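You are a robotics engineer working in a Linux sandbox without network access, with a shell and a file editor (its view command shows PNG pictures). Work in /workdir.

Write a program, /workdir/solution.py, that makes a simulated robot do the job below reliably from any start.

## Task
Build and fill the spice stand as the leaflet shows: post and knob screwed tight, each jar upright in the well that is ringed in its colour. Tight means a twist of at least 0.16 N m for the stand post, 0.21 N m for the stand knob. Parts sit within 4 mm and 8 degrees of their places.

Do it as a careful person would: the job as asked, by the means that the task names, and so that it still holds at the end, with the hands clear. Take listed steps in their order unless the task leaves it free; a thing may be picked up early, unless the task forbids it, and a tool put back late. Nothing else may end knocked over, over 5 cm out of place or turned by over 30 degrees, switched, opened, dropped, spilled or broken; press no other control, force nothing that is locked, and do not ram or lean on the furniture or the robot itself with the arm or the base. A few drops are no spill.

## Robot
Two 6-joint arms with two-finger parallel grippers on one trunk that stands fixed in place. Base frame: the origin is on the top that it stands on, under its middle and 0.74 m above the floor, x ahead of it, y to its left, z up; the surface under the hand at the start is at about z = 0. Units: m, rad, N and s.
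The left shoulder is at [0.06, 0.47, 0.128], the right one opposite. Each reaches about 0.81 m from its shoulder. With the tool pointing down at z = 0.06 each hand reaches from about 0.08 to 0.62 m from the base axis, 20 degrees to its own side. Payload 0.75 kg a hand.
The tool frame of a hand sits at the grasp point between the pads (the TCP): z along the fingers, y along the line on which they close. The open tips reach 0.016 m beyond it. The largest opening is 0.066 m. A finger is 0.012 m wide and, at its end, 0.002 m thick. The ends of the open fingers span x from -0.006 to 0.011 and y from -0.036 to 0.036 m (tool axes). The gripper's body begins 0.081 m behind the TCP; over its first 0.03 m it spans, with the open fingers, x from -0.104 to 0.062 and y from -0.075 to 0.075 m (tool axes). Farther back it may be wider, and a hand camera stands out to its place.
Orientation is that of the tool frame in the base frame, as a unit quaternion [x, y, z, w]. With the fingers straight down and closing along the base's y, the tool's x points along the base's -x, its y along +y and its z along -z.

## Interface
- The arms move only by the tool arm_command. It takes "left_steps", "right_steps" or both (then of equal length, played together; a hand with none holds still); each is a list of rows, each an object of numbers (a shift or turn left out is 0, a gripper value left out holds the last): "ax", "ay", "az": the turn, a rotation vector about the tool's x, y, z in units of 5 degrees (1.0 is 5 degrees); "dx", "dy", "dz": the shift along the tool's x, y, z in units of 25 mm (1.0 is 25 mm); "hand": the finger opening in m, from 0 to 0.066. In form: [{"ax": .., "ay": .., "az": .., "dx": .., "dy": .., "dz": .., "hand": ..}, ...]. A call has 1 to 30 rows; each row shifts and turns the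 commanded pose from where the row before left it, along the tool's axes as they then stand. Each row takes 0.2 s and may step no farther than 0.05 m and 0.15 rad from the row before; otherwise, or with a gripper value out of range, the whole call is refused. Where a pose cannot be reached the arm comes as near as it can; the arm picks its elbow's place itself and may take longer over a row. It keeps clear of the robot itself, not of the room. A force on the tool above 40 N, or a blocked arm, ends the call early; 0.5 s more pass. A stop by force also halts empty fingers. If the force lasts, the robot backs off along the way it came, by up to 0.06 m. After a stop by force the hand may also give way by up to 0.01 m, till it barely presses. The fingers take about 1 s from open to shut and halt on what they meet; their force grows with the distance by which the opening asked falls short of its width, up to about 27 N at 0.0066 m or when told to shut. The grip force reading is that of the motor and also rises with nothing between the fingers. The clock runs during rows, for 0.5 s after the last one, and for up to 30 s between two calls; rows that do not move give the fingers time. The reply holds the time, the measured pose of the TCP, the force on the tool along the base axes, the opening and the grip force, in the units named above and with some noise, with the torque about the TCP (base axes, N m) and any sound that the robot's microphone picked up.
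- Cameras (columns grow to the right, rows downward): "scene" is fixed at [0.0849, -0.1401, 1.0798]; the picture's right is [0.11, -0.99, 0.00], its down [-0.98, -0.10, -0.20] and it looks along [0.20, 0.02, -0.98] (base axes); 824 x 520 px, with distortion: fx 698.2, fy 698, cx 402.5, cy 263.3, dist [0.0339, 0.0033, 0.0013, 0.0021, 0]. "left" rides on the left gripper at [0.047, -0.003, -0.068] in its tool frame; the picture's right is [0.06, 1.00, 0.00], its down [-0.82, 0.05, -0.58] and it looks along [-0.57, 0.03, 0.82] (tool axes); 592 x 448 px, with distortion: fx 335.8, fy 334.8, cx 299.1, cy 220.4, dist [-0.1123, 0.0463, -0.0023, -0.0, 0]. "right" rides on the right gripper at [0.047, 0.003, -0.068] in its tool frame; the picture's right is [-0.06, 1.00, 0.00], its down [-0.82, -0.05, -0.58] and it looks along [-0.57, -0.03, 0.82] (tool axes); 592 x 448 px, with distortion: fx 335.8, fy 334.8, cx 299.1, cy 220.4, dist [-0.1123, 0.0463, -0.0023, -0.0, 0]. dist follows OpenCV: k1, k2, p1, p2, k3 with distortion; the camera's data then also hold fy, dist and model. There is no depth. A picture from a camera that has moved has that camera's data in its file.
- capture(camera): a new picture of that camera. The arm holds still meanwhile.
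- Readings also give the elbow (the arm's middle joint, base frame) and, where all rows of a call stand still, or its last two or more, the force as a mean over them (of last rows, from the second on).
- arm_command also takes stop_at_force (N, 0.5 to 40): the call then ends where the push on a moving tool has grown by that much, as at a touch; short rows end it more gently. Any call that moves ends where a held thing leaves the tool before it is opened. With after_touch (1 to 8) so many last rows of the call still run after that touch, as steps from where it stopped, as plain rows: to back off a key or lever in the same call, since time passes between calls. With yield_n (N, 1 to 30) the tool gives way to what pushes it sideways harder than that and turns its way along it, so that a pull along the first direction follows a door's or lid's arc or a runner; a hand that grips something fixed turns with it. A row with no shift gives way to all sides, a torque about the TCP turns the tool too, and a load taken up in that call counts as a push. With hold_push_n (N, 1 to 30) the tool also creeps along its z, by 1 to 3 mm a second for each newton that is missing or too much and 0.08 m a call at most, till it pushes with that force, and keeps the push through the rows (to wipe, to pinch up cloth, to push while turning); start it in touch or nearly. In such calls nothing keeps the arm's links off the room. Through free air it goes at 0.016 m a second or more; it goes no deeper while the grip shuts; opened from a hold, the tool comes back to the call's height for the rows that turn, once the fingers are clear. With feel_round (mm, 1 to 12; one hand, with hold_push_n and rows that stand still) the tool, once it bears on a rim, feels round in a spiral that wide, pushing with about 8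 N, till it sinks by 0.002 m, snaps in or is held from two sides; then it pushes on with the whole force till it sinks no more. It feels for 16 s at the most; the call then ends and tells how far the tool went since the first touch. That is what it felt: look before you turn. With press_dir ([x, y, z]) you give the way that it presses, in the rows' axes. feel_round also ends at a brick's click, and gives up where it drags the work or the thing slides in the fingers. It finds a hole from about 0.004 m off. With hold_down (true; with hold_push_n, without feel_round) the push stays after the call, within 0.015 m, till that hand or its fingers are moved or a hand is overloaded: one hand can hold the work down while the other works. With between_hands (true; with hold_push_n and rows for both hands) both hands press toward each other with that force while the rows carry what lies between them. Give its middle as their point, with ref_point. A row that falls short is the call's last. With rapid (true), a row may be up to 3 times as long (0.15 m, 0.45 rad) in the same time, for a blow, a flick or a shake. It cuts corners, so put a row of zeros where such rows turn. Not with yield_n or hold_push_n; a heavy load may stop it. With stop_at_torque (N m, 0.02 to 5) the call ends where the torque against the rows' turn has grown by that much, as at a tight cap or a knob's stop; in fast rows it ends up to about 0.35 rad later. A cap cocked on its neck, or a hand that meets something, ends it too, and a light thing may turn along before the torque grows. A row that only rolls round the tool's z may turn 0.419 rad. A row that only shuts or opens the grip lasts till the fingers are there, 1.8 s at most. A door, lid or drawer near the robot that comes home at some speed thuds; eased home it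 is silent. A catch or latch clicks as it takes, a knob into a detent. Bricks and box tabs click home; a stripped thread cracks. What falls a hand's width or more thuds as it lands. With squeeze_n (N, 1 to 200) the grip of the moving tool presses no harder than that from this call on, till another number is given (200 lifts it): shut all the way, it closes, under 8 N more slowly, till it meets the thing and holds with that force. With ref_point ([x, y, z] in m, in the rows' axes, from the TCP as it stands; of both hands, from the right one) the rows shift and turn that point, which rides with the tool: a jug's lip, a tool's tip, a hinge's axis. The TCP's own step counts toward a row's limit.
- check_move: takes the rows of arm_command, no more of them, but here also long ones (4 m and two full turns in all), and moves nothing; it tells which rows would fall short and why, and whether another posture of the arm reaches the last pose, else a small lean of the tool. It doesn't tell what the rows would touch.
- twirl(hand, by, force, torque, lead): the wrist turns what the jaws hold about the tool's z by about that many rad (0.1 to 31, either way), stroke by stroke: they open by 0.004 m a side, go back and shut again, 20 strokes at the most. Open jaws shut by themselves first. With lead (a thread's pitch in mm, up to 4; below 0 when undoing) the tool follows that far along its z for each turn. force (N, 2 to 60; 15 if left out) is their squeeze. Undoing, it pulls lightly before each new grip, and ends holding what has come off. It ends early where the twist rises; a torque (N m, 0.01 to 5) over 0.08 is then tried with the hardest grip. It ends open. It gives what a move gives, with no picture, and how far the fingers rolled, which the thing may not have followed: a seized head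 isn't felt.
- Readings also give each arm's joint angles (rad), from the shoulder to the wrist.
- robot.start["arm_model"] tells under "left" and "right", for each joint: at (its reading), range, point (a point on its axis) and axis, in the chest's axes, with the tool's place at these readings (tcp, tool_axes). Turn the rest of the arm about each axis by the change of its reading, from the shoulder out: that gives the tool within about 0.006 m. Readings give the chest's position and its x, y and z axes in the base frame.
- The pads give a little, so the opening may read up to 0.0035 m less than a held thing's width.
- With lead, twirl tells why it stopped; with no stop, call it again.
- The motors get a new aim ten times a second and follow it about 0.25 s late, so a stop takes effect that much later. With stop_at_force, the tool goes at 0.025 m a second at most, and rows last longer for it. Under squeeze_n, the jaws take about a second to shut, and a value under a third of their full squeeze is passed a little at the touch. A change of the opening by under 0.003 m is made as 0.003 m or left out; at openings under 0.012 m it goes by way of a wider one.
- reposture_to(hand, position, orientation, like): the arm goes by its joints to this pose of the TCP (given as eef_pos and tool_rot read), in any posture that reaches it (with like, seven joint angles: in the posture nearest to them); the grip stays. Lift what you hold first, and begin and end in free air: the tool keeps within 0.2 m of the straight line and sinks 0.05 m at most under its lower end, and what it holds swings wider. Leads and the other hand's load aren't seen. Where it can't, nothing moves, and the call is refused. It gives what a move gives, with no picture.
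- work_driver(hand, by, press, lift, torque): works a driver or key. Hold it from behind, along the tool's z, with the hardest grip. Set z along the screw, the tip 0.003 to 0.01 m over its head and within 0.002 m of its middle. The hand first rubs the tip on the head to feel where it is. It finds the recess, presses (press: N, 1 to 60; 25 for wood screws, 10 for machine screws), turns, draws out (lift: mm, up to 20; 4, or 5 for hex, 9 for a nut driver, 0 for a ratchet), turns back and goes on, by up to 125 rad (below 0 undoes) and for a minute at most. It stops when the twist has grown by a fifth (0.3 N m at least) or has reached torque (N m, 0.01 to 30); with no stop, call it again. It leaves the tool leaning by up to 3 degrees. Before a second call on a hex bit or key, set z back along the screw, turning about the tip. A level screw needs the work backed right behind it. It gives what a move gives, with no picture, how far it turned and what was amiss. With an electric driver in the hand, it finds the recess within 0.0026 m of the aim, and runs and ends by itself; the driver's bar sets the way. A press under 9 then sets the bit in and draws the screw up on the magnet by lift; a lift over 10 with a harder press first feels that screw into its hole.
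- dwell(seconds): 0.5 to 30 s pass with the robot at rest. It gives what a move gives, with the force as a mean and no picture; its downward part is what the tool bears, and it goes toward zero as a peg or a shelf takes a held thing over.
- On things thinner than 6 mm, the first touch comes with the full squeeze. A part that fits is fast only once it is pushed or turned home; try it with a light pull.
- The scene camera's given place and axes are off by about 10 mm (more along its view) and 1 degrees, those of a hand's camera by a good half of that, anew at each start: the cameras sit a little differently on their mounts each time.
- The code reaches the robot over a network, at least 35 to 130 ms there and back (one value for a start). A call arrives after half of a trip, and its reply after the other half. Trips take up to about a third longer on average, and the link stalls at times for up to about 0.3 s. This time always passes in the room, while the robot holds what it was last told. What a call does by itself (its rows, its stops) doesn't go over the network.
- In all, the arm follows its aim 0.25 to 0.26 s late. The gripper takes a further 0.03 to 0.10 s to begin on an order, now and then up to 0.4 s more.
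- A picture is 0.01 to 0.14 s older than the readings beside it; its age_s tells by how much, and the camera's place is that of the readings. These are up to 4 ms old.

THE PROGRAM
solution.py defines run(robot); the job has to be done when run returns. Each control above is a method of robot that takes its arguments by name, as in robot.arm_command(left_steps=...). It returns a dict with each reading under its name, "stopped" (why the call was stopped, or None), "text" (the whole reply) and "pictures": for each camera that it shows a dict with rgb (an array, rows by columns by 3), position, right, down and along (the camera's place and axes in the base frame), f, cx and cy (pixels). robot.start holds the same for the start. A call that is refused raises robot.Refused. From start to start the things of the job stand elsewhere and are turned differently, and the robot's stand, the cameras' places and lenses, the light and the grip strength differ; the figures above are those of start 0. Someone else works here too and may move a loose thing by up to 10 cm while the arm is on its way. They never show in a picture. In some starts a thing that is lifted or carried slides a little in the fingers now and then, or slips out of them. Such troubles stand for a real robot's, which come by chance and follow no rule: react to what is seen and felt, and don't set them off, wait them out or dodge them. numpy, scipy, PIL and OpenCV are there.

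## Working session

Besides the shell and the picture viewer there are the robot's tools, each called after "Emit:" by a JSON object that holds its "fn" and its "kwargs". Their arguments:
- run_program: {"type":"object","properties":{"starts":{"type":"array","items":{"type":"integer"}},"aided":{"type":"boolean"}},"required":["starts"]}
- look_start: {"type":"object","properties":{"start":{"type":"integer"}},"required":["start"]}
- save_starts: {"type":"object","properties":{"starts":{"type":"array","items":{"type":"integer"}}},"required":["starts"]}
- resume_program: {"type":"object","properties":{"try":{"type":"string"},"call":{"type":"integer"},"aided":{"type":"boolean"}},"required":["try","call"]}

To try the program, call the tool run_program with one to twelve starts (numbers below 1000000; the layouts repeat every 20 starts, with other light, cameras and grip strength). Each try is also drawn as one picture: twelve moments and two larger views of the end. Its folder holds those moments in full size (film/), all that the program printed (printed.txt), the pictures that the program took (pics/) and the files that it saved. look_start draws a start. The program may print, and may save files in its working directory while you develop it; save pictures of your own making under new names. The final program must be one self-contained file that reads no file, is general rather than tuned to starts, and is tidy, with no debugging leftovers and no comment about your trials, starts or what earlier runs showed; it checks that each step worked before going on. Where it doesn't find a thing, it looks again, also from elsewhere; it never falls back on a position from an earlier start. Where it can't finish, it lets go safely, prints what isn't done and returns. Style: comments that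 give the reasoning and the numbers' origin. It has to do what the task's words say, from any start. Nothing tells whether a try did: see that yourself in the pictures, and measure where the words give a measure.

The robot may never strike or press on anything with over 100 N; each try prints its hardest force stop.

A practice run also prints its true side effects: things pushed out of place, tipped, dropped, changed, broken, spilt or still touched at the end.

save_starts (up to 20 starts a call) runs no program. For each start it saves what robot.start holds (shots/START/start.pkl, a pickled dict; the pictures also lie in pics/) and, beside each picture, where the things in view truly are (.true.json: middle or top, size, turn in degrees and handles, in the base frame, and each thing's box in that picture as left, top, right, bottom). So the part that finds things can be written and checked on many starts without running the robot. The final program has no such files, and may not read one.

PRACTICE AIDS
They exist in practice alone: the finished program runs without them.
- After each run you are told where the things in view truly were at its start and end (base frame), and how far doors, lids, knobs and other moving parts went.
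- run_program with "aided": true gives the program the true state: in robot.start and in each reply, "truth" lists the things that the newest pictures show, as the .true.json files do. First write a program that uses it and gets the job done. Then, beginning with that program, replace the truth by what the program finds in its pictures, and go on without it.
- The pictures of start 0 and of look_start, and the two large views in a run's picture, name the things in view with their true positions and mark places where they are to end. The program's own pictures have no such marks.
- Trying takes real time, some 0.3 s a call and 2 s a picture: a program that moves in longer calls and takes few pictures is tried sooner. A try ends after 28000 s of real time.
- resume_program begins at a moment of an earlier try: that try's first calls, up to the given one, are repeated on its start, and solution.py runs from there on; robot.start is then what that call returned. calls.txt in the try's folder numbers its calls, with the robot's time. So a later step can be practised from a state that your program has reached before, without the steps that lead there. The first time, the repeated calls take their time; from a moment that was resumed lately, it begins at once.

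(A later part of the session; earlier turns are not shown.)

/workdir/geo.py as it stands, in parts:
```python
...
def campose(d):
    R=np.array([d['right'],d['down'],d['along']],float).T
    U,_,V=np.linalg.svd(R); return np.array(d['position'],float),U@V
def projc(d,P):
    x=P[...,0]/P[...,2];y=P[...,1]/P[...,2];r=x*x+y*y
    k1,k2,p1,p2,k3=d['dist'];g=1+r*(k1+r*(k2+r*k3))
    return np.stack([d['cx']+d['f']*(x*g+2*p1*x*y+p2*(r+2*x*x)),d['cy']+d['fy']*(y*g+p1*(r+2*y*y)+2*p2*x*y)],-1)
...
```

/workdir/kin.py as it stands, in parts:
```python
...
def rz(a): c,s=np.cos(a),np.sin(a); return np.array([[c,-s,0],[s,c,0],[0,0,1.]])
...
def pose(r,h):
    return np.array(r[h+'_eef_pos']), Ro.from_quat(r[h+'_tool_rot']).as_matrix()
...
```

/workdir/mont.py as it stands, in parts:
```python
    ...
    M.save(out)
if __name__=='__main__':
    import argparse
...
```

View /workdir/tmp/a.png

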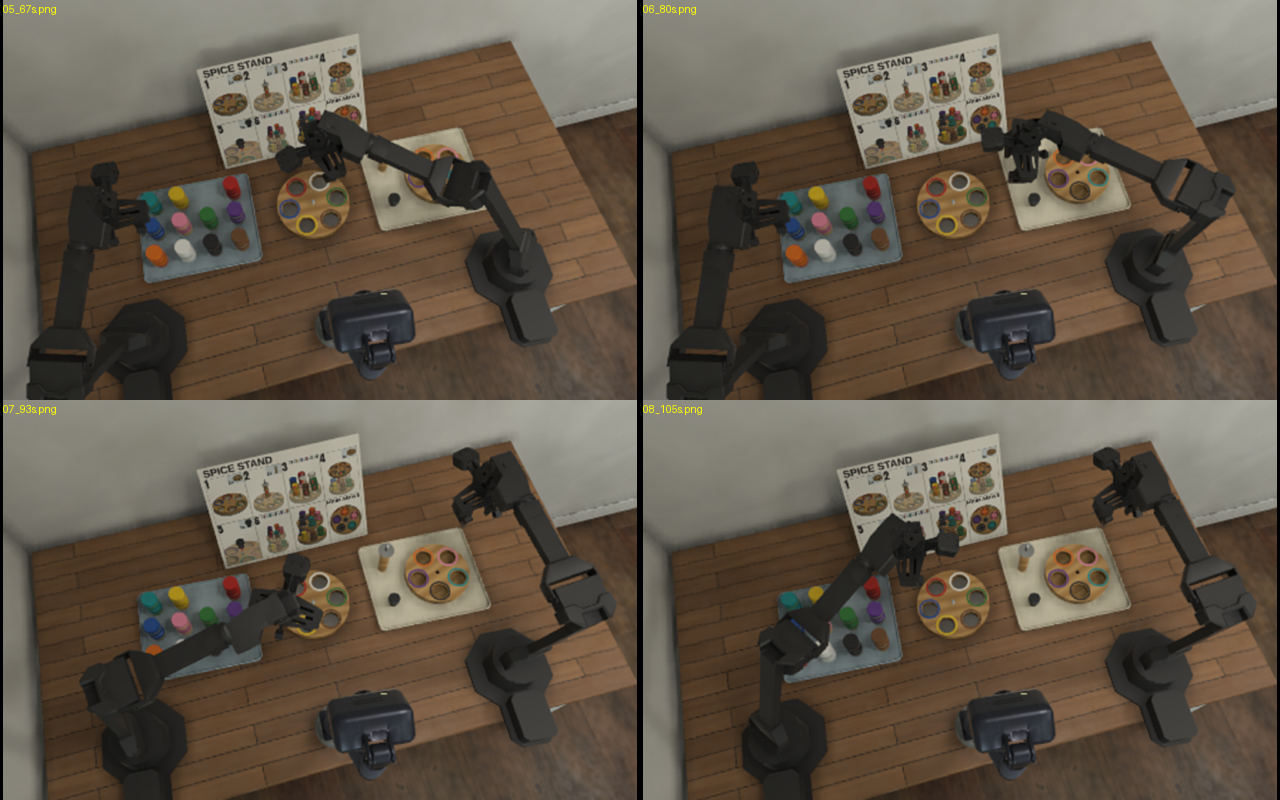

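```bash
cd /workdir; python3 -c "
from kin import *
for s in (0,4,16,9):
  L=pickle.load(open(f'runs/004_start{s}/log.pkl','rb'))
  C=[e for e in L if e[0]=='cap']
  pickle.dump(C,open(f'tmp/caps{s}.pkl','wb'))
C=pickle.load(open('tmp/caps0.pkl','rb'))
def M(ims,c,out,sc=0.75):
    ims=[cv2.resize(i[::-1,::-1,::-1],None,fx=sc,fy=sc,interpolation=cv2.INTER_AREA) for i in ims]
    while len(ims)%c: ims.append(ims[0]*0)
    cv2.imwrite(out,np.vstack([np.hstack(ims[i:i+c]) for i in range(0,len(ims),c)]))
M([e[3]['rgb'] for e in C if e[2]=='finger'],5,'tmp/a.png',0.6)
print([e[4][e[1]+'_finger_gap'] for e in C if e[2]=='finger'])
M([e[3]['rgb'] for e in C if e[2] not in('finger','foot')][1:],4,'tmp/b.png',0.75)
"
```

```text
[0.066, 0.0499, 0.035, 0.02, 0.0, 0.066, 0.0499, 0.035, 0.02, 0.0]
```

View /workdir/tmp/a.png

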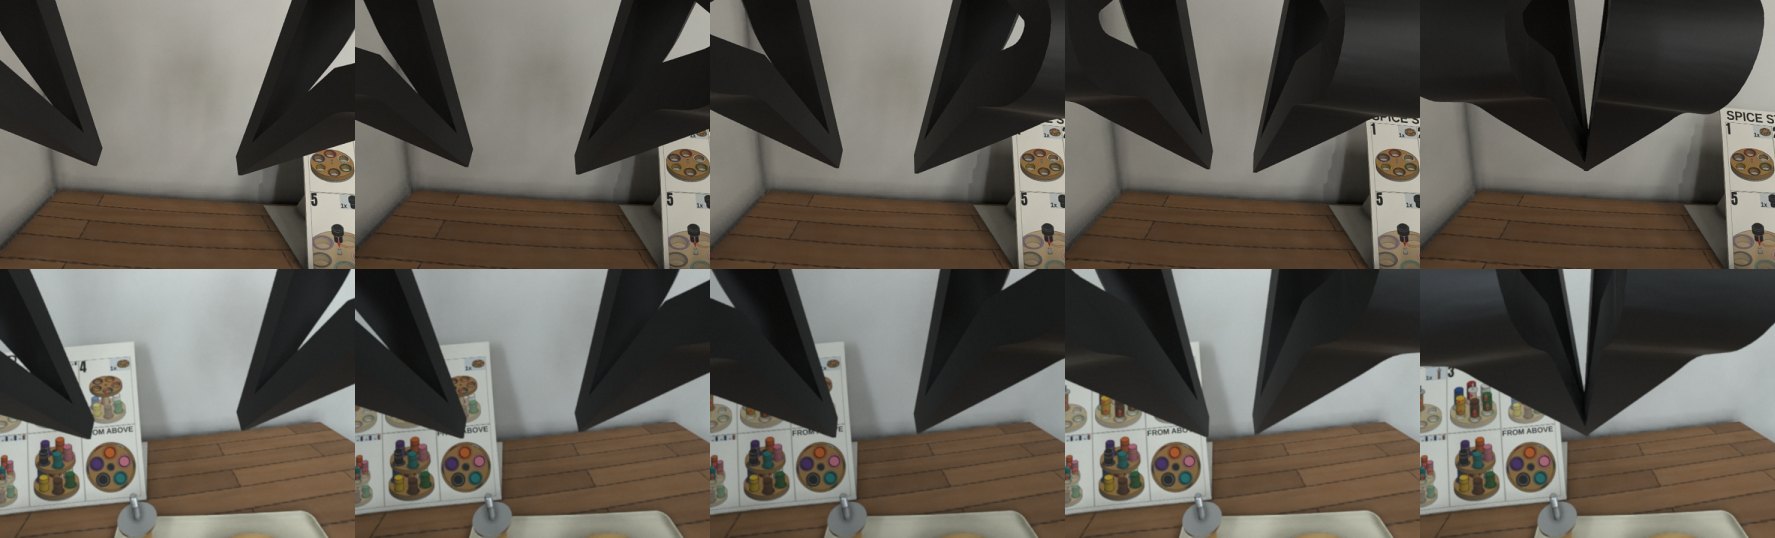

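View /workdir/tmp/b.png

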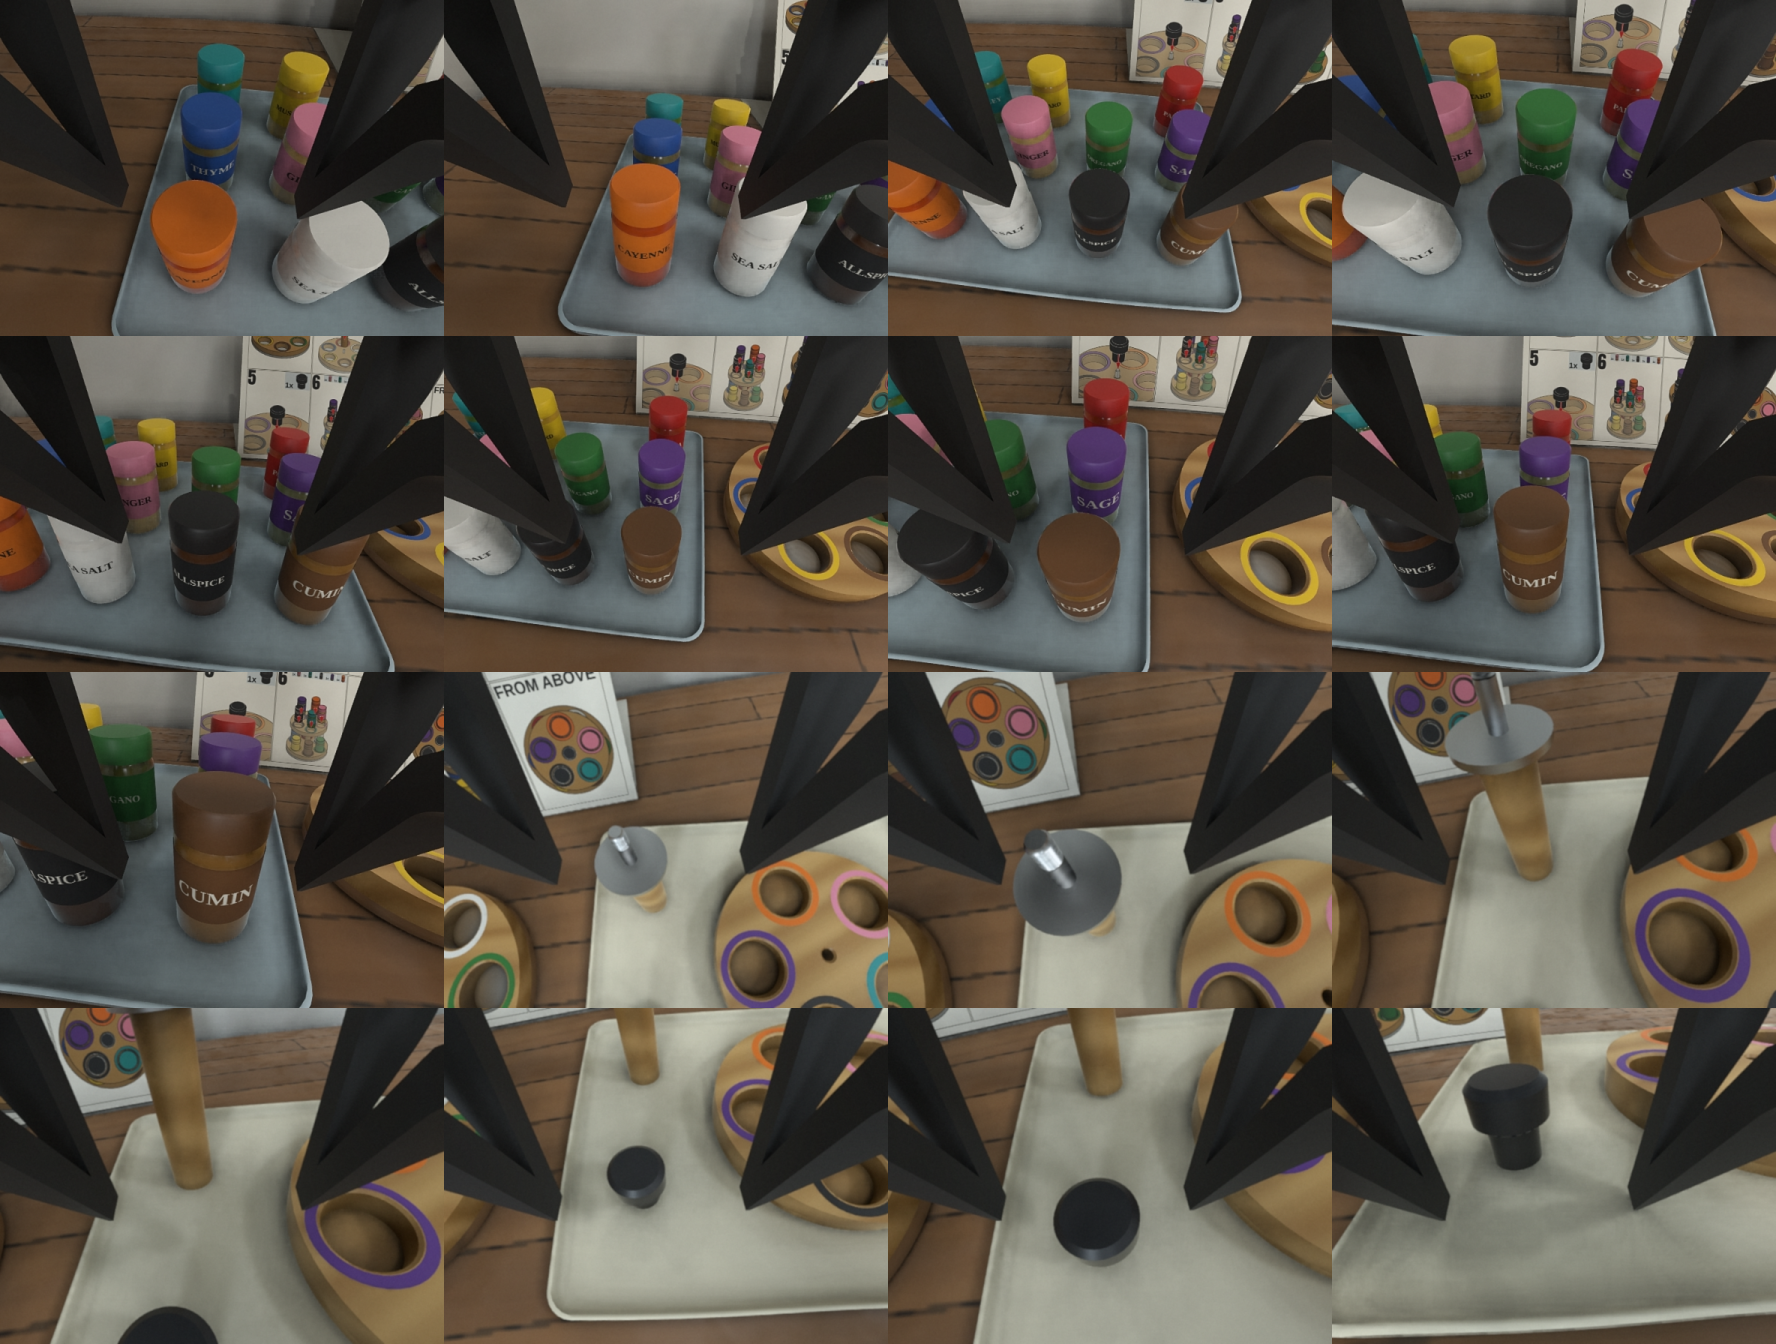

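```bash
cd /workdir; cat > v0.py <<'EOF'
from kin import *
def frame(R=None,p=(0,0,0)):
    T=np.eye(4); T[:3,3]=p
    if R is not None: T[:3,:3]=R
    return T
def inv(T): return frame(T[:3,:3].T,-T[:3,:3].T@T[:3,3])
def carry(T,P): return P@T[:3,:3].T+T[:3,3]
def twist(x): return frame(cv2.Rodrigues(np.array(x[3:],float))[0],x[:3])
def untwist(T): return np.r_[T[:3,3],Ro.from_matrix(T[:3,:3]).as_rotvec()]
class View:
    def __init__(s,d):
        s.d=d; s.rgb=cv2.GaussianBlur(d['rgb'].astype(np.float32),(0,0),0.6)
        c,R=campose(d); s.pose=frame(R,c)
    def px(s,P):
        P=np.array(P); bad=(P[...,2]<0.01)|(np.hypot(P[...,0],P[...,1])>1.8*P[...,2]); P[bad]=(9,9,1)
        return np.clip(projc(s.d,P),-1e4,1e4)
    def at(s,uv,img=None):
        uv=uv.astype(np.float32); sh=uv.shape[:-1]; uv=uv.reshape(sh[0],-1,2)
        img=s.rgb if img is None else img
        return cv2.remap(img,uv,None,cv2.INTER_LINEAR,borderValue=(np.nan,)*3).reshape(sh+img.shape[2:])
COL=dict(green=(45,100,45),white=(170,170,165),red=(135,32,28),blue=(35,65,130),yellow=(170,140,30),brown=(85,55,35),pink=(165,95,115),orange=(160,75,28),purple=(80,45,115),black=(38,38,38),teal=(35,110,110),wood=(140,102,55))
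def chroma(c): c=np.asarray(c,np.float32); return (c+2)/(c.sum(-1,keepdims=True)+6)
def like(c,name,s=0.06): return np.nan_to_num(np.exp(-((chroma(c)-chroma(COL[name]))**2).sum(-1)/(2*s*s)))
class Plate:
    def __init__(s,names,a0,pitch,rim,z):
        a=np.radians(a0+360*np.arange(len(names))/len(names)); s.names=names;s.rim=rim;s.z=z
        s.wells=pitch*np.c_[np.cos(a),np.sin(a),0*a]
        a=np.linspace(0,2*np.pi,48,endpoint=False); u=np.c_[np.cos(a),np.sin(a),0*a]
        s.P=np.vstack([w+0.0284*u for w in s.wells]); s.N=np.vstack([u]*len(names)); s.k=np.repeat(np.arange(len(names)),48)
FOOT=Plate(['green','white','red','blue','yellow','brown'],0,0.066,0.098,0.03)
TIER=Plate(['pink','orange','purple','black','teal'],18,0.057,0.088,0.024)
def edges(v,uv,n,w,want):
    s=np.arange(-w-2.5,w+2.51,0.5); t=np.c_[-n[:,1],n[:,0]]
    q=uv[:,None]+s[None,:,None]*n[:,None]
    p=(v.at(q)+v.at(q+t[:,None])+v.at(q-t[:,None]))/3
    g=np.nan_to_num(np.linalg.norm(p[:,4:]-p[:,:-4],axis=2))[:,2:-2]
    A,B=p[:,1:-9],p[:,9:-1]
    peak=(g[:,1:-1]>=g[:,2:])&(g[:,1:-1]>g[:,:-2])
    con=g[:,1:-1]/(np.linalg.norm(A+B,axis=2)/2+30)
    sc=np.nan_to_num(peak*np.minimum(con/0.1,1)*want(A,B))*np.exp(-0.5*(s[5:-5]/w)**2)
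    i=sc.argmax(1);a=np.arange(len(i)); l,m,r=g[a,i],g[a,i+1],g[a,i+2]
    return s[5:-5][i]+0.25*(l-r)/(l-2*m+r-1e-6),sc[a,i]
def fit_plate(v,pl,T,ws=(5,3,2,1.5)):
    want_c=chroma([COL[pl.names[k]] for k in pl.k])[:,None]
    want=lambda A,B: np.exp(-((chroma(A)-want_c)**2).sum(-1)/(2*0.08**2))*like(B,'wood',0.08)
    for w in ws:
        uv=v.px(carry(T,pl.P)); t=v.px(carry(T,pl.P+1e-4*np.cross([0,0,1],pl.N)))-uv; n=np.c_[-t[:,1],t[:,0]]; n/=np.linalg.norm(n,axis=1)[:,None]+1e-12
        s,sc=edges(v,uv,n,w,want); ok=sc>0.25
        if ok.sum()<30: return None
        e=(uv+s[:,None]*n)[ok];n=n[ok];P=pl.P[ok]
        res=lambda x:((v.px(carry(T@twist(x),P))-e)*n).sum(1)
        o=least_squares(res,np.zeros(6),loss='cauchy',f_scale=w/5,x_scale=[.001]*3+[.01]*3); T=T@twist(o.x)
    return T,(abs(o.fun)<0.7).sum(),np.median(abs(o.fun))
def find_plate(v,pl):
    res=0.002; xs=np.arange(0.05,0.65,res); ys=np.arange(-0.7,0.6,res); X,Y=np.meshgrid(xs,ys,indexing='ij')
    W=np.stack([X,Y,X*0+pl.z],-1); top=v.at(v.px(carry(inv(v.pose),W)))
    g=np.arange(-18,19)*res; r=np.hypot(*np.meshgrid(g,g)); on=(abs(r-0.0258)<0.003)*1.; off=((abs(r-0.016)<0.003)|(abs(r-0.0335)<0.002))*1.
    ker=(on/on.sum()-off/off.sum()).astype(np.float32); peaks={}
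    for k,nm in enumerate(pl.names):
        if nm in('white','black','brown'): continue
        m=cv2.filter2D(like(top,nm,0.045).astype(np.float32),-1,ker); pk=(m==ndi.maximum_filter(m,15))&(m>0.08)
        o=np.argsort(-m[pk])[:3]; peaks[k]=[(W[pk][i],m[pk][i]) for i in o]
    hyp=[]
    for a in peaks:
        for b in peaks:
            if a<b:
                for pa,sa in peaks[a]:
                    for pb,sb in peaks[b]:
                        c=lambda p:complex(p[0],p[1]); z=(c(pb)-c(pa))/(c(pl.wells[b])-c(pl.wells[a]))
                        if not 0.8<abs(z)<1.25: continue
                        o=c(pa)-z*c(pl.wells[a]); m=[(k,p,s) for k in peaks for p,s in peaks[k] if abs(o+z*c(pl.wells[k])-c(p))<0.012]
                        hyp.append((sum(x[2] for x in m),o,z,m))
    if not hyp: return None
    _,o,z,m=max(hyp,key=lambda h:h[0]); T=inv(v.pose)@frame(rz(np.angle(z)),[o.real,o.imag,pl.z])
    uv=v.px(carry(inv(v.pose),np.array([x[1] for x in m]))); P=pl.wells[[x[0] for x in m]]
    x=least_squares(lambda x:np.r_[(v.px(carry(T@twist(x),P))-uv).ravel(),x[2]/0.02,x[3:5]/0.04],np.zeros(6)).x
    return fit_plate(v,pl,T@twist(x),(8,5,3,2,1.5))
if __name__=='__main__':
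    import time
    out={}
    for s in (0,4,16,9):
        C=pickle.load(open(f'tmp/caps{s}.pkl','rb')); out[s]=[]
        for _,h,tag,d,r,tr in C:
            if tag=='finger': continue
            v=View(d); Tt=frame(*pose(r,h)[::-1])
            for nm,pl in (('foot',FOOT),('tier',TIER)):
                t=time.time();o=find_plate(v,pl)
                if o is None or o[1]<90: 
                    if tag=='foot' and nm=='foot': print(s,h,'FAIL',o and o[1:])
                    continue
                Wt=frame(rz(np.radians(tr[nm]['yaw'])),[*tr[nm]['centre'][:2],pl.z])
                cam=Wt@inv(o[0]); tool=cam@inv(inv(Tt)@v.pose)
                e=np.r_[(tool[:3,3]-Tt[:3,3])*1000,np.degrees(Ro.from_matrix(tool[:3,:3]@Tt[:3,:3].T).as_rotvec())]
                q=np.delete(r[h+'_joint angles'],2)*([-1,1,1,-1,1,-1] if h=='left' else 1)
                if s in (0,16): print(s,h,nm,o[1],o[2].round(2),e.round(1),q.round(1),round(time.time()-t,2))
                out[s].append(dict(h=h,nm=nm,T=o[0],n=o[1],q=q,read=Tt,cam=v.pose,W=Wt,r=r))
    pickle.dump(out,open('tmp/cal.pkl','wb'))
EOF
python3 v0.py
```

```text
0 right FAIL None
0 right foot 244 0.15 [  5.3 -13.1  -6.9  -1.9   2.8   0.2] [ 1.3 -0.1  1.8 -0.3  1.3  1. ] 0.13
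0 right foot 247 0.15 [-2.3 -9.9 -3.6 -0.4  2.9  1.1] [ 1.   0.3  1.3 -0.   1.6  1.5] 0.13
0 right foot 252 0.18 [  1.8 -14.4  -5.9  -1.8   2.7   0.3] [ 1.3  0.3  1.3 -0.4  1.7  1.7] 0.18
0 right FAIL None
0 right foot 238 0.15 [  0.6 -13.   -5.6  -1.2   2.8   0.3] [ 1.1  0.2  1.5 -0.2  1.4  1.5] 0.17
0 right foot 218 0.17 [ -0.8 -12.    0.5   1.3   3.    2. ] [0.7 0.6 0.8 0.4 2.  0.8] 0.17
0 right foot 210 0.14 [ 3.9 -3.6 -4.3 -0.2  3.2  0.9] [ 0.8  0.4  1.3  0.   1.5 -1.5] 0.17
0 right foot 176 0.15 [ 2.4 -2.6 -2.3 -0.   2.7  1.5] [ 0.8  0.4  1.1  0.1  1.7 -1.7] 0.18
0 right FAIL None
0 right FAIL None
0 right FAIL None
0 right foot 244 0.17 [  0.7 -10.2  -2.1   0.4   3.3   1.6] [0.8 0.4 1.1 0.2 1.8 0.4] 0.18
0 right foot 267 0.14 [ -1.6 -11.4  -4.4  -1.    2.8   1.1] [ 1.1  0.4  1.1 -0.1  1.6  1.8] 0.18
0 right foot 266 0.16 [  1.2 -12.   -6.   -1.3   2.8   0.7] [ 1.1  0.1  1.5 -0.2  1.5  1.2] 0.18
0 right foot 275 0.18 [ 0.5 -9.2 -3.1 -0.2  3.1  1.3] [0.9 0.1 1.4 0.1 1.6 0.4] 0.17
0 right foot 222 0.19 [ 4.7  0.5 -1.8  0.9  2.6  1.7] [ 0.4 -0.2  1.9  0.4  1.3 -0.9] 0.18
0 right foot 243 0.16 [ 1.9 -8.7 -2.9 -0.   3.2  1.1] [0.8 0.3 1.4 0.1 1.5 0.1] 0.17
0 right foot 257 0.16 [-1.3 -9.2 -1.8  0.2  3.1  1.2] [0.8 0.3 1.3 0.2 1.6 0.8] 0.17
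0 right foot 204 0.18 [ 6.5  2.4 -0.4  1.5  2.2  1.8] [ 0.2 -0.3  2.   0.5  1.3 -1.2] 0.18
0 right foot 234 0.18 [ 4.6 -3.7 -4.5 -0.   3.   1.2] [ 0.7 -0.3  2.1  0.2  1.1 -0.3] 0.17
0 right foot 248 0.17 [  4.2 -13.4  -7.2  -1.9   2.6   0. ] [ 1.3 -0.1  1.9 -0.3  1.2  1.2] 0.17
0 left FAIL None
0 left foot 243 0.06 [-8.5 -4.3  3.6 -2.7 -0.2  2.1] [-1.   0.6  1.  -0.1  1.3  0.5] 0.17
0 left FAIL None
0 left FAIL None
0 left foot 249 0.07 [-9.2 -5.4  3.9 -2.8 -0.5  2. ] [-1.1  0.6  0.8 -0.   1.5  0.2] 0.18
0 left FAIL None
0 left FAIL None
0 left FAIL None
0 left FAIL None
0 left FAIL None
0 left FAIL None
0 left FAIL None
0 right tier 121 0.07 [-0.9 -4.2 -4.4  1.7  3.2  0.1] [0.3 0.  1.7 0.1 1.5 0.3] 0.17
4 left FAIL None
4 left FAIL None
4 left FAIL None
4 left FAIL None
4 left FAIL None
4 left FAIL None
4 left FAIL None
16 right FAIL None
16 right foot 225 0.18 [-3.9  6.8 11.   1.7 -1.2  0.1] [ 1.   0.5  0.8 -0.1  1.8 -1. ] 0.16
16 right FAIL (np.int64(29), np.float64(0.17925813231378235))
16 right FAIL None
16 right FAIL None
16 right foot 240 0.18 [-3.3  6.4 11.9  1.6 -1.4 -0.2] [ 0.9  0.4  1.   0.   1.7 -0.6] 0.2
16 right foot 179 0.12 [-6.   6.1 11.2  1.3 -1.   0.2] [ 1.1  0.6  0.8 -0.1  1.7 -1.9] 0.17
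16 right FAIL None
16 right foot 193 0.18 [-4.   6.9 10.6  1.9 -2.  -0. ] [1.  0.6 0.8 0.  1.7 0.3] 0.19
16 right FAIL None
16 right FAIL None
16 right FAIL None
16 right foot 237 0.18 [-3.7  7.7 10.7  1.5 -2.  -0. ] [1.1 0.6 0.9 0.  1.7 1.1] 0.19
16 right foot 228 0.22 [-3.1  7.8 10.5  1.8 -1.5 -0. ] [ 1.   0.5  0.9 -0.   1.8 -0.4] 0.19
16 right foot 218 0.18 [-3.1  6.1 10.6  1.9 -1.  -0.1] [ 1.   0.6  0.7 -0.   1.8 -0.9] 0.17
16 right foot 207 0.18 [-3.   4.8 10.2  1.8 -1.  -0.2] [ 0.9  0.6  0.8  0.   1.7 -1.4] 0.16
16 right foot 221 0.16 [-6.4  6.  12.4  1.9 -1.6  0.4] [ 1.1  0.2  1.6 -0.1  1.1  0.5] 0.18
16 right foot 185 0.19 [-4.5  6.4 11.3  2.  -1.9  0.1] [ 1.   0.5  1.  -0.   1.6  0.3] 0.24
16 right foot 234 0.19 [-3.4  7.  11.2  1.8 -1.5 -0.2] [ 1.   0.5  0.8  0.   1.9 -0.5] 0.17
16 right foot 204 0.18 [-4.8  5.2 10.1  2.  -0.9  0. ] [ 1.   0.7  0.7 -0.1  1.8 -1.4] 0.17
16 right FAIL None
16 right foot 201 0.16 [-0.4  6.2 10.   0.8 -1.8 -0.5] [1.  0.7 0.6 0.2 1.8 1.6] 0.18
16 left FAIL None
16 left FAIL None
16 left foot 248 0.08 [-0.8  4.   3.7  1.4  0.1 -1.1] [-1.2  0.5  0.9  0.2  1.6 -0.9] 0.17
16 left foot 256 0.08 [ 0.9  5.2  3.4  0.8 -0.1 -1.2] [-1.   0.3  1.4 -0.1  1.3  0.3] 0.16
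16 left foot 248 0.08 [ 0.3  5.4  2.4  1.  -0.4 -1.1] [-1.   0.1  1.6 -0.1  1.1  0.2] 0.17
16 left foot 193 0.06 [ 0.6  5.   2.8  0.6 -0.4 -1.2] [-0.8  0.1  1.5 -0.3  1.2  0.8] 0.16
16 left foot 234 0.08 [-0.2  4.9  3.6  1.3  0.  -1.1] [-1.2  0.4  1.2  0.2  1.4 -0.7] 0.17
16 left foot 200 0.07 [ 1.3  5.   3.3  0.7 -0.2 -1.2] [-0.9  0.3  1.3 -0.2  1.2  0.6] 0.17
16 left FAIL None
16 left FAIL None
16 left foot 237 0.07 [ 0.   4.6  4.   1.2  0.1 -1.2] [-1.1  0.5  1.   0.1  1.5 -0.5] 0.22
16 left FAIL None
9 right FAIL None
9 right FAIL None
9 left FAIL None
9 left FAIL None
9 left FAIL None
9 left FAIL None
9 left FAIL None
9 left FAIL None
9 left FAIL None
9 left FAIL None
```

```bash
cd /workdir; cat > t1.py <<'EOF'
from v0 import *
def M(ims,c,out,sc=0.75,rot=True):
    ims=[cv2.resize(np.ascontiguousarray((i[::-1,::-1] if rot else i)[:,:,::-1]),None,fx=sc,fy=sc,interpolation=cv2.INTER_AREA if sc<1 else cv2.INTER_CUBIC) for i in ims]
    while len(ims)%c: ims.append(ims[0]*0)
    cv2.imwrite(out,np.vstack([np.hstack(ims[i:i+c]) for i in range(0,len(ims),c)]))
if __name__=='__main__':
  ims=[]
  for s in (0,16):
    C=pickle.load(open(f'tmp/caps{s}.pkl','rb'))
    for _,h,tag,d,r,tr in C:
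        if tag!='foot': continue
        o=find_plate(View(d),FOOT)
        if o is None or o[1]<90: ims.append(d['rgb'])
  M(ims[::2][:12],4,'tmp/a.png',0.6)
EOF
python3 t1.py
```

```text
(no output)
```

View /workdir/tmp/a.png

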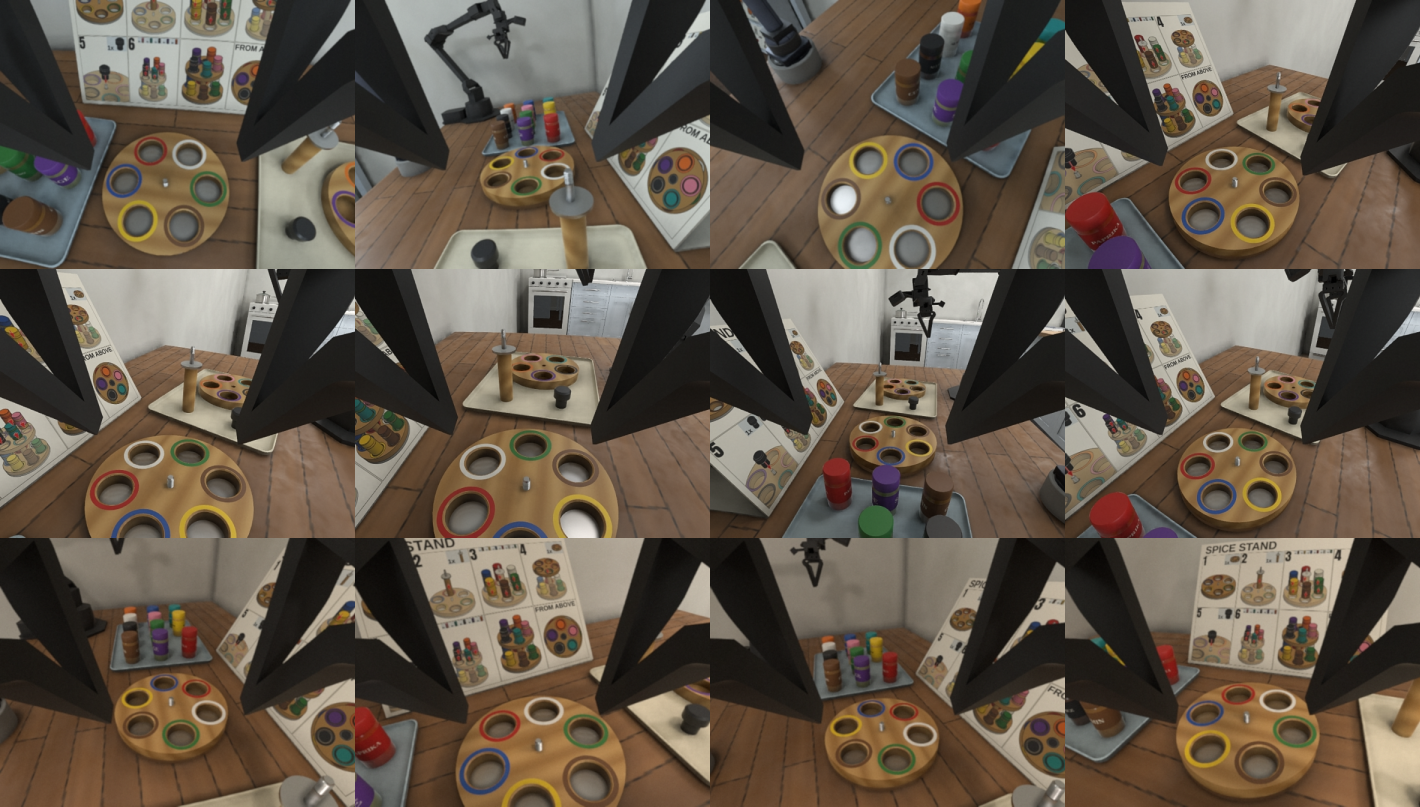

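```bash
cd /workdir; python3 - <<'EOF'
import re
s=open('v0.py').read()
a=s.index("    g=np.arange(-18,19)*res"); b=s.index("    hyp=[]")
s=s[:a]+'''    ch=np.nan_to_num(chroma(top)-chroma(COL['wood'])); peaks={}
    for k,nm in enumerate(pl.names):
        if nm in('white','black','brown'): continue
        d=chroma(COL[nm])-chroma(COL['wood']); L=np.linalg.norm(d); al=ch@(d/L); f=np.clip(al/L,0,1)*np.exp(-((ch*ch).sum(-1)-al*al)/(2*(0.025+0.15*L)**2))
        f=np.pad(f,20); fat=cv2.dilate(f,np.ones((3,3))); m=0
        for a in np.arange(16)*np.pi/8:
            def off(im,r):
                i,j=20+round(r/res*np.cos(a)),20+round(r/res*np.sin(a)); return im[i:i+len(xs),j:j+len(ys)]
            m=m+np.clip(off(fat,0.0258)-np.maximum(off(f,0.017),off(f,0.034))-0.1,0,0.3)/4.8
        m=cv2.GaussianBlur(m,(0,0),1); pk=(m==cv2.dilate(m,np.ones((15,15))))&(m>0.2)
        o=np.argsort(-m[pk])[:4]; peaks[k]=[(W[pk][i],m[pk][i]**2) for i in o]
'''+s[b:]
s=s.replace("if s in (0,16): print","if 0: print")
open('v0.py','w').write(s)
EOF
python3 v0.py; cat > t2.py <<'EOF'
from v0 import *
A={}
for s in range(20):
  d=pickle.load(open(f'shots/{s}/start.pkl','rb'))
  for c in ('right','scene'):
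    v=View(d['pictures'][c])
    for pl in (FOOT,TIER):
        o=find_plate(v,pl)
        print(s,c,len(pl.names),o and (o[1],o[2].round(2),(v.pose@o[0])[:3,3].round(3)),end=' | ')
        if o is None or o[1]<90 or c=='scene': continue
        cols={}
        for k,nm in enumerate(pl.names):
            P=pl.wells[k]+0.0258*pl.N[:48]; cols[nm]=np.nanmedian(v.at(v.px(carry(o[0],P))[None])[0],0)
        cols['wood']=np.nanmedian(v.at(v.px(carry(o[0],pl.N[:48]*0.02))[None])[0],0)
        for k,x in cols.items(): A.setdefault(k,[]).append(x)
  print()
for k,x in A.items(): x=np.array(x); print(k,len(x),np.nanmedian(x,0).round(),np.nanstd(chroma(x),0),np.nanmin(x.sum(1)).round(),np.nanmax(x.sum(1)).round())
EOF
python3 t2.py 2>/dev/null | sed 's/np.int64//g;s/np.float64//g;s/array//g'
```

```text
0 left FAIL (np.int64(88), np.float64(0.3382360259737783))
4 left FAIL (np.int64(85), np.float64(0.3498078516339371))
0 right 6 ((182), (0.17), ([ 0.341, -0.099,  0.032])) | 0 right 5 None | 0 scene 6 ((120), (0.08), ([ 0.334, -0.11 ,  0.02 ])) | 0 scene 5 ((110), (0.08), ([ 0.348, -0.455,  0.017])) | 
1 right 6 ((239), (0.13), ([ 0.33 , -0.107,  0.028])) | 1 right 5 None | 1 scene 6 ((124), (0.18), ([ 0.316, -0.105,  0.059])) | 1 scene 5 ((54), (0.26), ([ 0.317, -0.34 ,  0.11 ])) | 
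2 right 6 ((238), (0.07), ([ 0.336, -0.126,  0.043])) | 2 right 5 None | 2 scene 6 ((105), (0.12), ([ 0.314, -0.126,  0.04 ])) | 2 scene 5 ((68), (0.09), ([ 0.316, -0.455,  0.053])) | 
3 right 6 ((246), (0.15), ([ 0.337, -0.062,  0.022])) | 3 right 5 None | 3 scene 6 ((116), (0.06), ([ 0.35 , -0.061,  0.018])) | 3 scene 5 ((107), (0.14), ([ 0.35 , -0.39 ,  0.014])) | 
4 right 6 None | 4 right 5 ((61), (0.04), ([ 0.32 , -0.391,  0.04 ])) | 4 scene 6 ((141), (0.09), ([ 0.331, -0.043,  0.025])) | 4 scene 5 ((121), (0.13), ([ 0.329, -0.378,  0.011])) | 
5 right 6 ((169), (0.17), ([ 0.336, -0.13 ,  0.019])) | 5 right 5 None | 5 scene 6 ((110), (0.07), ([ 0.337, -0.096,  0.026])) | 5 scene 5 ((88), (0.14), ([ 0.336, -0.428,  0.029])) | 
6 right 6 ((209), (0.12), ([ 0.346, -0.114,  0.031])) | 6 right 5 ((52), (0.06), ([ 0.35 , -0.102,  0.03 ])) | 6 scene 6 ((100), (0.2), ([ 0.315, -0.098,  0.051])) | 6 scene 5 ((98), (0.13), ([ 0.318, -0.42 ,  0.049])) | 
7 right 6 ((203), (0.12), ([ 0.345, -0.113,  0.022])) | 7 right 5 ((65), (0.21), ([ 0.95 , -0.376, -0.194])) | 7 scene 6 ((112), (0.12), ([ 0.324, -0.09 ,  0.059])) | 7 scene 5 ((103), (0.16), ([ 0.331, -0.421,  0.051])) | 
8 right 6 ((194), (0.13), ([ 0.344, -0.129,  0.023])) | 8 right 5 None | 8 scene 6 ((94), (0.16), ([ 0.318, -0.124,  0.016])) | 8 scene 5 ((145), (0.11), ([ 0.331, -0.452,  0.011])) | 
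9 right 6 ((252), (0.06), ([ 0.335, -0.136,  0.028])) | 9 right 5 ((34), (0.14), ([ 0.34 , -0.135,  0.043])) | 9 scene 6 ((98), (0.09), ([ 0.318, -0.096,  0.039])) | 9 scene 5 ((95), (0.12), ([ 0.331, -0.433,  0.029])) | 
10 right 6 ((152), (0.11), ([ 0.321, -0.121,  0.03 ])) | 10 right 5 None | 10 scene 6 ((123), (0.06), ([ 0.349, -0.094,  0.039])) | 10 scene 5 ((91), (0.14), ([ 0.359, -0.424,  0.049])) | 
11 right 6 ((167), (0.19), ([ 0.331, -0.107,  0.022])) | 11 right 5 None | 11 scene 6 ((94), (0.09), ([ 0.31 , -0.116,  0.031])) | 11 scene 5 ((96), (0.12), ([ 0.319, -0.445,  0.022])) | 
12 right 6 ((161), (0.15), ([ 0.333, -0.115,  0.023])) | 12 right 5 None | 12 scene 6 ((150), (0.1), ([ 0.351, -0.137,  0.002])) | 12 scene 5 ((92), (0.16), ([ 0.35 , -0.461,  0.01 ])) | 
13 right 6 None | 13 right 5 ((61), (0.1), ([ 0.32 , -0.377,  0.038])) | 13 scene 6 ((144), (0.09), ([ 0.362, -0.06 ,  0.025])) | 13 scene 5 ((103), (0.14), ([ 0.363, -0.398,  0.012])) | 
14 right 6 ((164), (0.11), ([ 0.333, -0.11 ,  0.03 ])) | 14 right 5 None | 14 scene 6 ((131), (0.11), ([ 0.333, -0.113,  0.028])) | 14 scene 5 ((66), (0.13), ([ 0.326, -0.448,  0.037])) | 
15 right 6 ((270), (0.09), ([ 0.331, -0.109,  0.021])) | 15 right 5 None | 15 scene 6 ((117), (0.1), ([ 0.313, -0.097,  0.018])) | 15 scene 5 ((67), (0.13), ([ 0.315, -0.417,  0.017])) | 
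16 right 6 ((230), (0.18), ([ 0.329, -0.025,  0.018])) | 16 right 5 None | 16 scene 6 ((105), (0.14), ([ 0.305, -0.013,  0.03 ])) | 16 scene 5 ((73), (0.13), ([ 0.323, -0.364,  0.036])) | 
17 right 6 ((183), (0.15), ([ 0.34 , -0.11 ,  0.023])) | 17 right 5 None | 17 scene 6 ((158), (0.12), ([ 0.326, -0.101,  0.034])) | 17 scene 5 ((45), (0.39), ([ 0.353, -0.506,  0.003])) | 
18 right 6 ((205), (0.07), ([ 0.344, -0.128,  0.014])) | 18 right 5 None | 18 scene 6 ((139), (0.09), ([ 0.323, -0.098,  0.009])) | 18 scene 5 ((78), (0.11), ([ 0.336, -0.435,  0.015])) | 
19 right 6 None | 19 right 5 ((105), (0.06), ([ 0.346, -0.344,  0.012])) | 19 scene 6 ((143), (0.13), ([ 0.324, -0.026,  0.026])) | 19 scene 5 ((79), (0.13), ([ 0.338, -0.353,  0.023])) | 
green 17 [54. 89. 48.] [0.0118 0.0043 0.0111] 166.0 256.0
white 17 [179. 171. 155.] [0.011  0.0027 0.0106] 78.0 627.0
red 17 [123.  41.  32.] [0.0153 0.0054 0.0114] 163.0 254.0
blue 17 [ 46.  67. 113.] [0.0128 0.0036 0.015 ] 177.0 266.0
yellow 17 [196. 156.  55.] [0.0126 0.0065 0.0117] 323.0 464.0
brown 17 [88. 65. 49.] [0.0136 0.0039 0.0119] 153.0 241.0
wood 18 [126.  94.  58.] [0.0128 0.0041 0.0104] 230.0 412.0
pink 1 [222. 133. 144.] [0. 0. 0.] 499.0 499.0
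orange 1 [219. 109.  40.] [0. 0. 0.] 368.0 368.0
purple 1 [104.  64. 126.] [0. 0. 0.] 294.0 294.0
black 1 [nan nan nan] [nan nan nan] nan nan
teal 1 [nan nan nan] [nan nan nan] nan nan
```

```bash
cd /workdir; cat > t3.py <<'EOF'
from v0 import *
D=pickle.load(open('tmp/cal.pkl','rb'))
def grav(h,q):
    p,R,pts,ax=fk(h,q,True); S,e,w=pts[0],pts[2],pts[3]
    ms=[(0.8,S+0.65*(e-S),1),(0.9,e+0.55*(w-e),2),(0.75,w+R@[-0.005,0,0.09],5)]
    return np.array([sum(np.cross(c-pts[j],[0,0,-9.81*m])@ax[j] for m,c,top in ms if j<=top) for j in range(6)])
for s in D:
  for h in ('right','left'):
    O=[o for o in D[s] if o['h']==h and o['nm']=='foot' and o['n']>150]
    G=np.array([grav(h,o['q']) for o in O])
    def pred(x,o,g):
        dq=x[6:12]+x[12:18]*g+x[18:24]*np.tanh(g/0.03)
        T0=frame(*fk(h,o['q'])[::-1]); T1=frame(*fk(h,o['q']+dq)[::-1])
        return T1@inv(T0)@o['cam']@twist(x[:6])@o['T']
    def res(x,sig,raw=False):
        E=np.array([untwist(inv(o['W']@twist(x[24:30]))@pred(x,o,g)) for o,g in zip(O,G)])
        if raw: return E
        return np.r_[(E/([0.0007]*3+[0.003]*3)).ravel(),x/sig]
    for name,k,bl in (('offs',1e-6,1e-6),('+sag',0.02,1e-6),('+back',0.02,0.01)):
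        sig=np.r_[[0.005]*3,[0.01]*3,[0.03]*6,[k]*6,[bl]*6,0.0004,0.0004,0.0005,1e-6,1e-6,0.005]
        x=least_squares(res,np.zeros(30),args=(sig,),x_scale=sig).x; E=res(x,sig,True)
        print(s,h,len(O),name,'rms',(E[:,:3].std(0)*1000).round(2),np.degrees(E[:,3:].std(0)).round(2),'cam',(x[:3]*1000).round(1),np.degrees(x[3:6]).round(1),'off',np.degrees(x[6:12]).round(1),'k',np.degrees(x[13:17]).round(2),'b',np.degrees(x[21:24]).round(2))
print(G.round(2)[:4])
EOF
python3 t3.py
```

```text
0 right 21 offs rms [0.47 0.38 0.44] [0.19 0.19 0.06] cam [-4.5 -3.   4.1] [0.2 0.2 0. ] off [-1.5  0.3 -0.5  2.1  2.5 -1.5] k [-0.  0. -0.  0.] b [-0.  0.  0.]
0 right 21 +sag rms [0.37 0.27 0.29] [0.13 0.17 0.06] cam [-4.7 -2.4  3.4] [ 0.3  0.2 -0. ] off [-1.5  1.2  0.4  2.   2.4 -1.6] k [-0.09 -0.31 -0.89  0.21] b [-0.  0.  0.]
0 right 21 +back rms [0.39 0.23 0.28] [0.13 0.17 0.05] cam [-4.7 -2.5  3.4] [ 0.2  0.2 -0. ] off [-1.5  1.   0.4  2.   2.4 -1.6] k [-0.09 -0.34 -0.78 -0.15] b [-0.02  0.05  0.18]
0 left 11 offs rms [0.28 0.25 0.36] [0.06 0.06 0.04] cam [-5.6 -3.1 -3.5] [-0.9  0.  -0.2] off [-0.5 -0.1 -0.2 -0.2 -1.6 -1.8] k [ 0. -0. -0. -0.] b [-0. -0. -0.]
0 left 11 +sag rms [0.26 0.21 0.24] [0.05 0.09 0.03] cam [-5.7 -3.7 -2.2] [-0.7  0.  -0.2] off [-0.4 -0.6  0.3 -0.2 -1.8 -1.8] k [ 0.03 -0.06 -0.19  0.38] b [-0. -0. -0.]
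0 left 11 +back rms [0.26 0.21 0.24] [0.05 0.09 0.03] cam [-5.7 -3.9 -2.3] [-0.6  0.  -0.2] off [-0.4 -0.5  0.2 -0.1 -1.7 -1.8] k [ 0.03 -0.06 -0.05  0.45] b [-0.06 -0.18 -0.01]
4 right 21 offs rms [0.21 0.24 0.28] [0.04 0.05 0.03] cam [-2.7 -2.2 13.2] [-0.1  0.   0.1] off [ 0.5 -0.3  0.1 -0.6 -1.   0.4] k [ 0. -0.  0. -0.] b [ 0. -0.  0.]
4 right 21 +sag rms [0.18 0.19 0.16] [0.06 0.06 0.03] cam [-2.7 -2.1 13.1] [-0.1  0.1  0.1] off [ 0.6 -0.5  0.5 -0.6 -1.1  0.4] k [ 0.02 -0.09  0.05 -0.21] b [ 0. -0.  0.]
4 right 21 +back rms [0.18 0.19 0.16] [0.06 0.06 0.03] cam [-2.7 -2.1 13.1] [-0.1  0.1  0.1] off [ 0.6 -0.4  0.5 -0.6 -1.1  0.4] k [ 0.02 -0.09  0.04 -0.2 ] b [ 0.   -0.    0.03]
4 left 11 offs rms [0.41 0.34 0.82] [0.1  0.1  0.07] cam [ 0.4 -6.9  1.5] [-0.1  0.1  0.3] off [ 0.1 -0.1 -0.3 -2.4 -1.8  1.3] k [ 0. -0.  0. -0.] b [-0. -0.  0.]
4 left 11 +sag rms [0.41 0.33 0.4 ] [0.09 0.13 0.05] cam [ 0.6 -6.6  2.4] [-0.1  0.1  0.3] off [ 0.  -0.7  2.1 -2.3 -2.1  1.3] k [ 0.04 -0.5   0.21  0.62] b [-0. -0.  0.]
4 left 11 +back rms [0.39 0.33 0.4 ] [0.09 0.13 0.05] cam [ 0.6 -6.7  2.3] [0.  0.1 0.3] off [ 0.  -0.7  1.9 -2.3 -1.9  1.3] k [ 0.04 -0.52  0.34  0.66] b [-0.05 -0.21  0.01]
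16 right 22 offs rms [0.19 0.24 0.5 ] [0.13 0.14 0.05] cam [ 1.4  4.9 -8.3] [-0.6  0.   0.1] off [ 0.8 -0.  -0.2 -0.5 -1.6  0.6] k [ 0. -0.  0. -0.] b [-0. -0.  0.]
16 right 22 +sag rms [0.23 0.27 0.31] [0.13 0.16 0.05] cam [ 1.4  4.6 -7.8] [-0.6  0.   0.1] off [ 0.8 -0.4  1.2 -0.5 -1.6  0.7] k [ 0.03 -0.31  0.24  0.49] b [-0. -0.  0.]
16 right 22 +back rms [0.22 0.28 0.31] [0.13 0.16 0.05] cam [ 1.4  4.6 -7.8] [-0.6  0.   0.1] off [ 0.8 -0.4  1.1 -0.5 -1.6  0.7] k [ 0.03 -0.31  0.42  0.59] b [-0.03 -0.02  0.02]
16 left 12 offs rms [0.13 0.16 0.21] [0.06 0.05 0.04] cam [ 1.3  2.2 -4.7] [-0.   0.1  0.3] off [ 0.2  0.1  0.  -0.   0.7  1.6] k [-0.  0. -0.  0.] b [-0.  0.  0.]
16 left 12 +sag rms [0.13 0.14 0.11] [0.05 0.04 0.04] cam [ 1.3  2.2 -5.1] [-0.   0.1  0.3] off [ 0.2  0.4 -0.1 -0.   0.7  1.6] k [-0.02 -0.01 -0.1  -0.14] b [-0.  0.  0.]
16 left 12 +back rms [0.14 0.13 0.11] [0.06 0.04 0.03] cam [ 1.3  2.2 -5.1] [-0.   0.1  0.3] off [ 0.2  0.3 -0.1 -0.   0.7  1.6] k [-0.02 -0.01 -0.05 -0.15] b [-0.02  0.06  0.01]
9 right 22 offs rms [0.56 0.49 0.8 ] [0.06 0.08 0.05] cam [ 5.3  0.4 -6.8] [-0.4 -0.1 -0.2] off [ 0.6 -0.5  0.5  0.9 -3.  -0.5] k [ 0. -0.  0. -0.] b [ 0. -0.  0.]
9 right 22 +sag rms [0.57 0.45 0.46] [0.14 0.14 0.04] cam [ 5.4  0.4 -6.9] [-0.4 -0.1 -0.2] off [ 0.6 -1.2  1.1  0.9 -3.1 -0.4] k [ 0.08 -0.09  0.35  0.04] b [ 0. -0.  0.]
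9 right 22 +back rms [0.57 0.43 0.47] [0.14 0.14 0.05] cam [ 5.4  0.3 -6.8] [-0.4 -0.1 -0.2] off [ 0.6 -1.1  1.   0.9 -3.  -0.4] k [ 0.08 -0.08  0.36  0.29] b [-0.   -0.03  0.2 ]
9 left 11 offs rms [0.23 0.22 0.35] [0.1  0.05 0.03] cam [4.9 9.9 8.2] [0.6 0.3 0.4] off [ 1.2  0.4 -0.4 -0.7  3.6  1.5] k [-0.  0. -0.  0.] b [-0.  0.  0.]
9 left 11 +sag rms [0.2  0.16 0.23] [0.05 0.04 0.04] cam [ 5.1 10.   6. ] [0.5 0.3 0.4] off [ 1.1  1.3 -0.2 -0.7  3.7  1.5] k [-0.05 -0.18 -0.46 -0.03] b [-0.  0.  0.]
9 left 11 +back rms [0.2  0.17 0.23] [0.05 0.04 0.04] cam [5.1 9.9 6. ] [0.5 0.3 0.4] off [ 1.1  1.1 -0.2 -0.7  3.3  1.5] k [-0.05 -0.17 -0.41 -0.03] b [-0.01  0.37  0.  ]
[[ 0.    4.52  3.96  0.17  0.29  0.  ]
 [ 0.    8.32  3.88  0.1   0.21  0.  ]
 [ 0.    7.07  3.88 -0.08  0.22  0.  ]
 [ 0.    3.15  3.99  0.05  0.33  0.  ]]
```

```bash
cd /workdir; python3 -c "
from t1 import *
C=pickle.load(open('tmp/caps0.pkl','rb'))
F=[e[3]['rgb'] for e in C if e[2]=='finger']
g=lambda i:(255*(i/255.)**0.5).astype(np.uint8)
M([g(F[0][130:448,60:540]),g(F[2][130:448,60:540]),g(F[3][130:448,60:540]),g(F[4][130:448,60:540])],2,'tmp/a.png',1.8)
"
```

```text
(no output)
```

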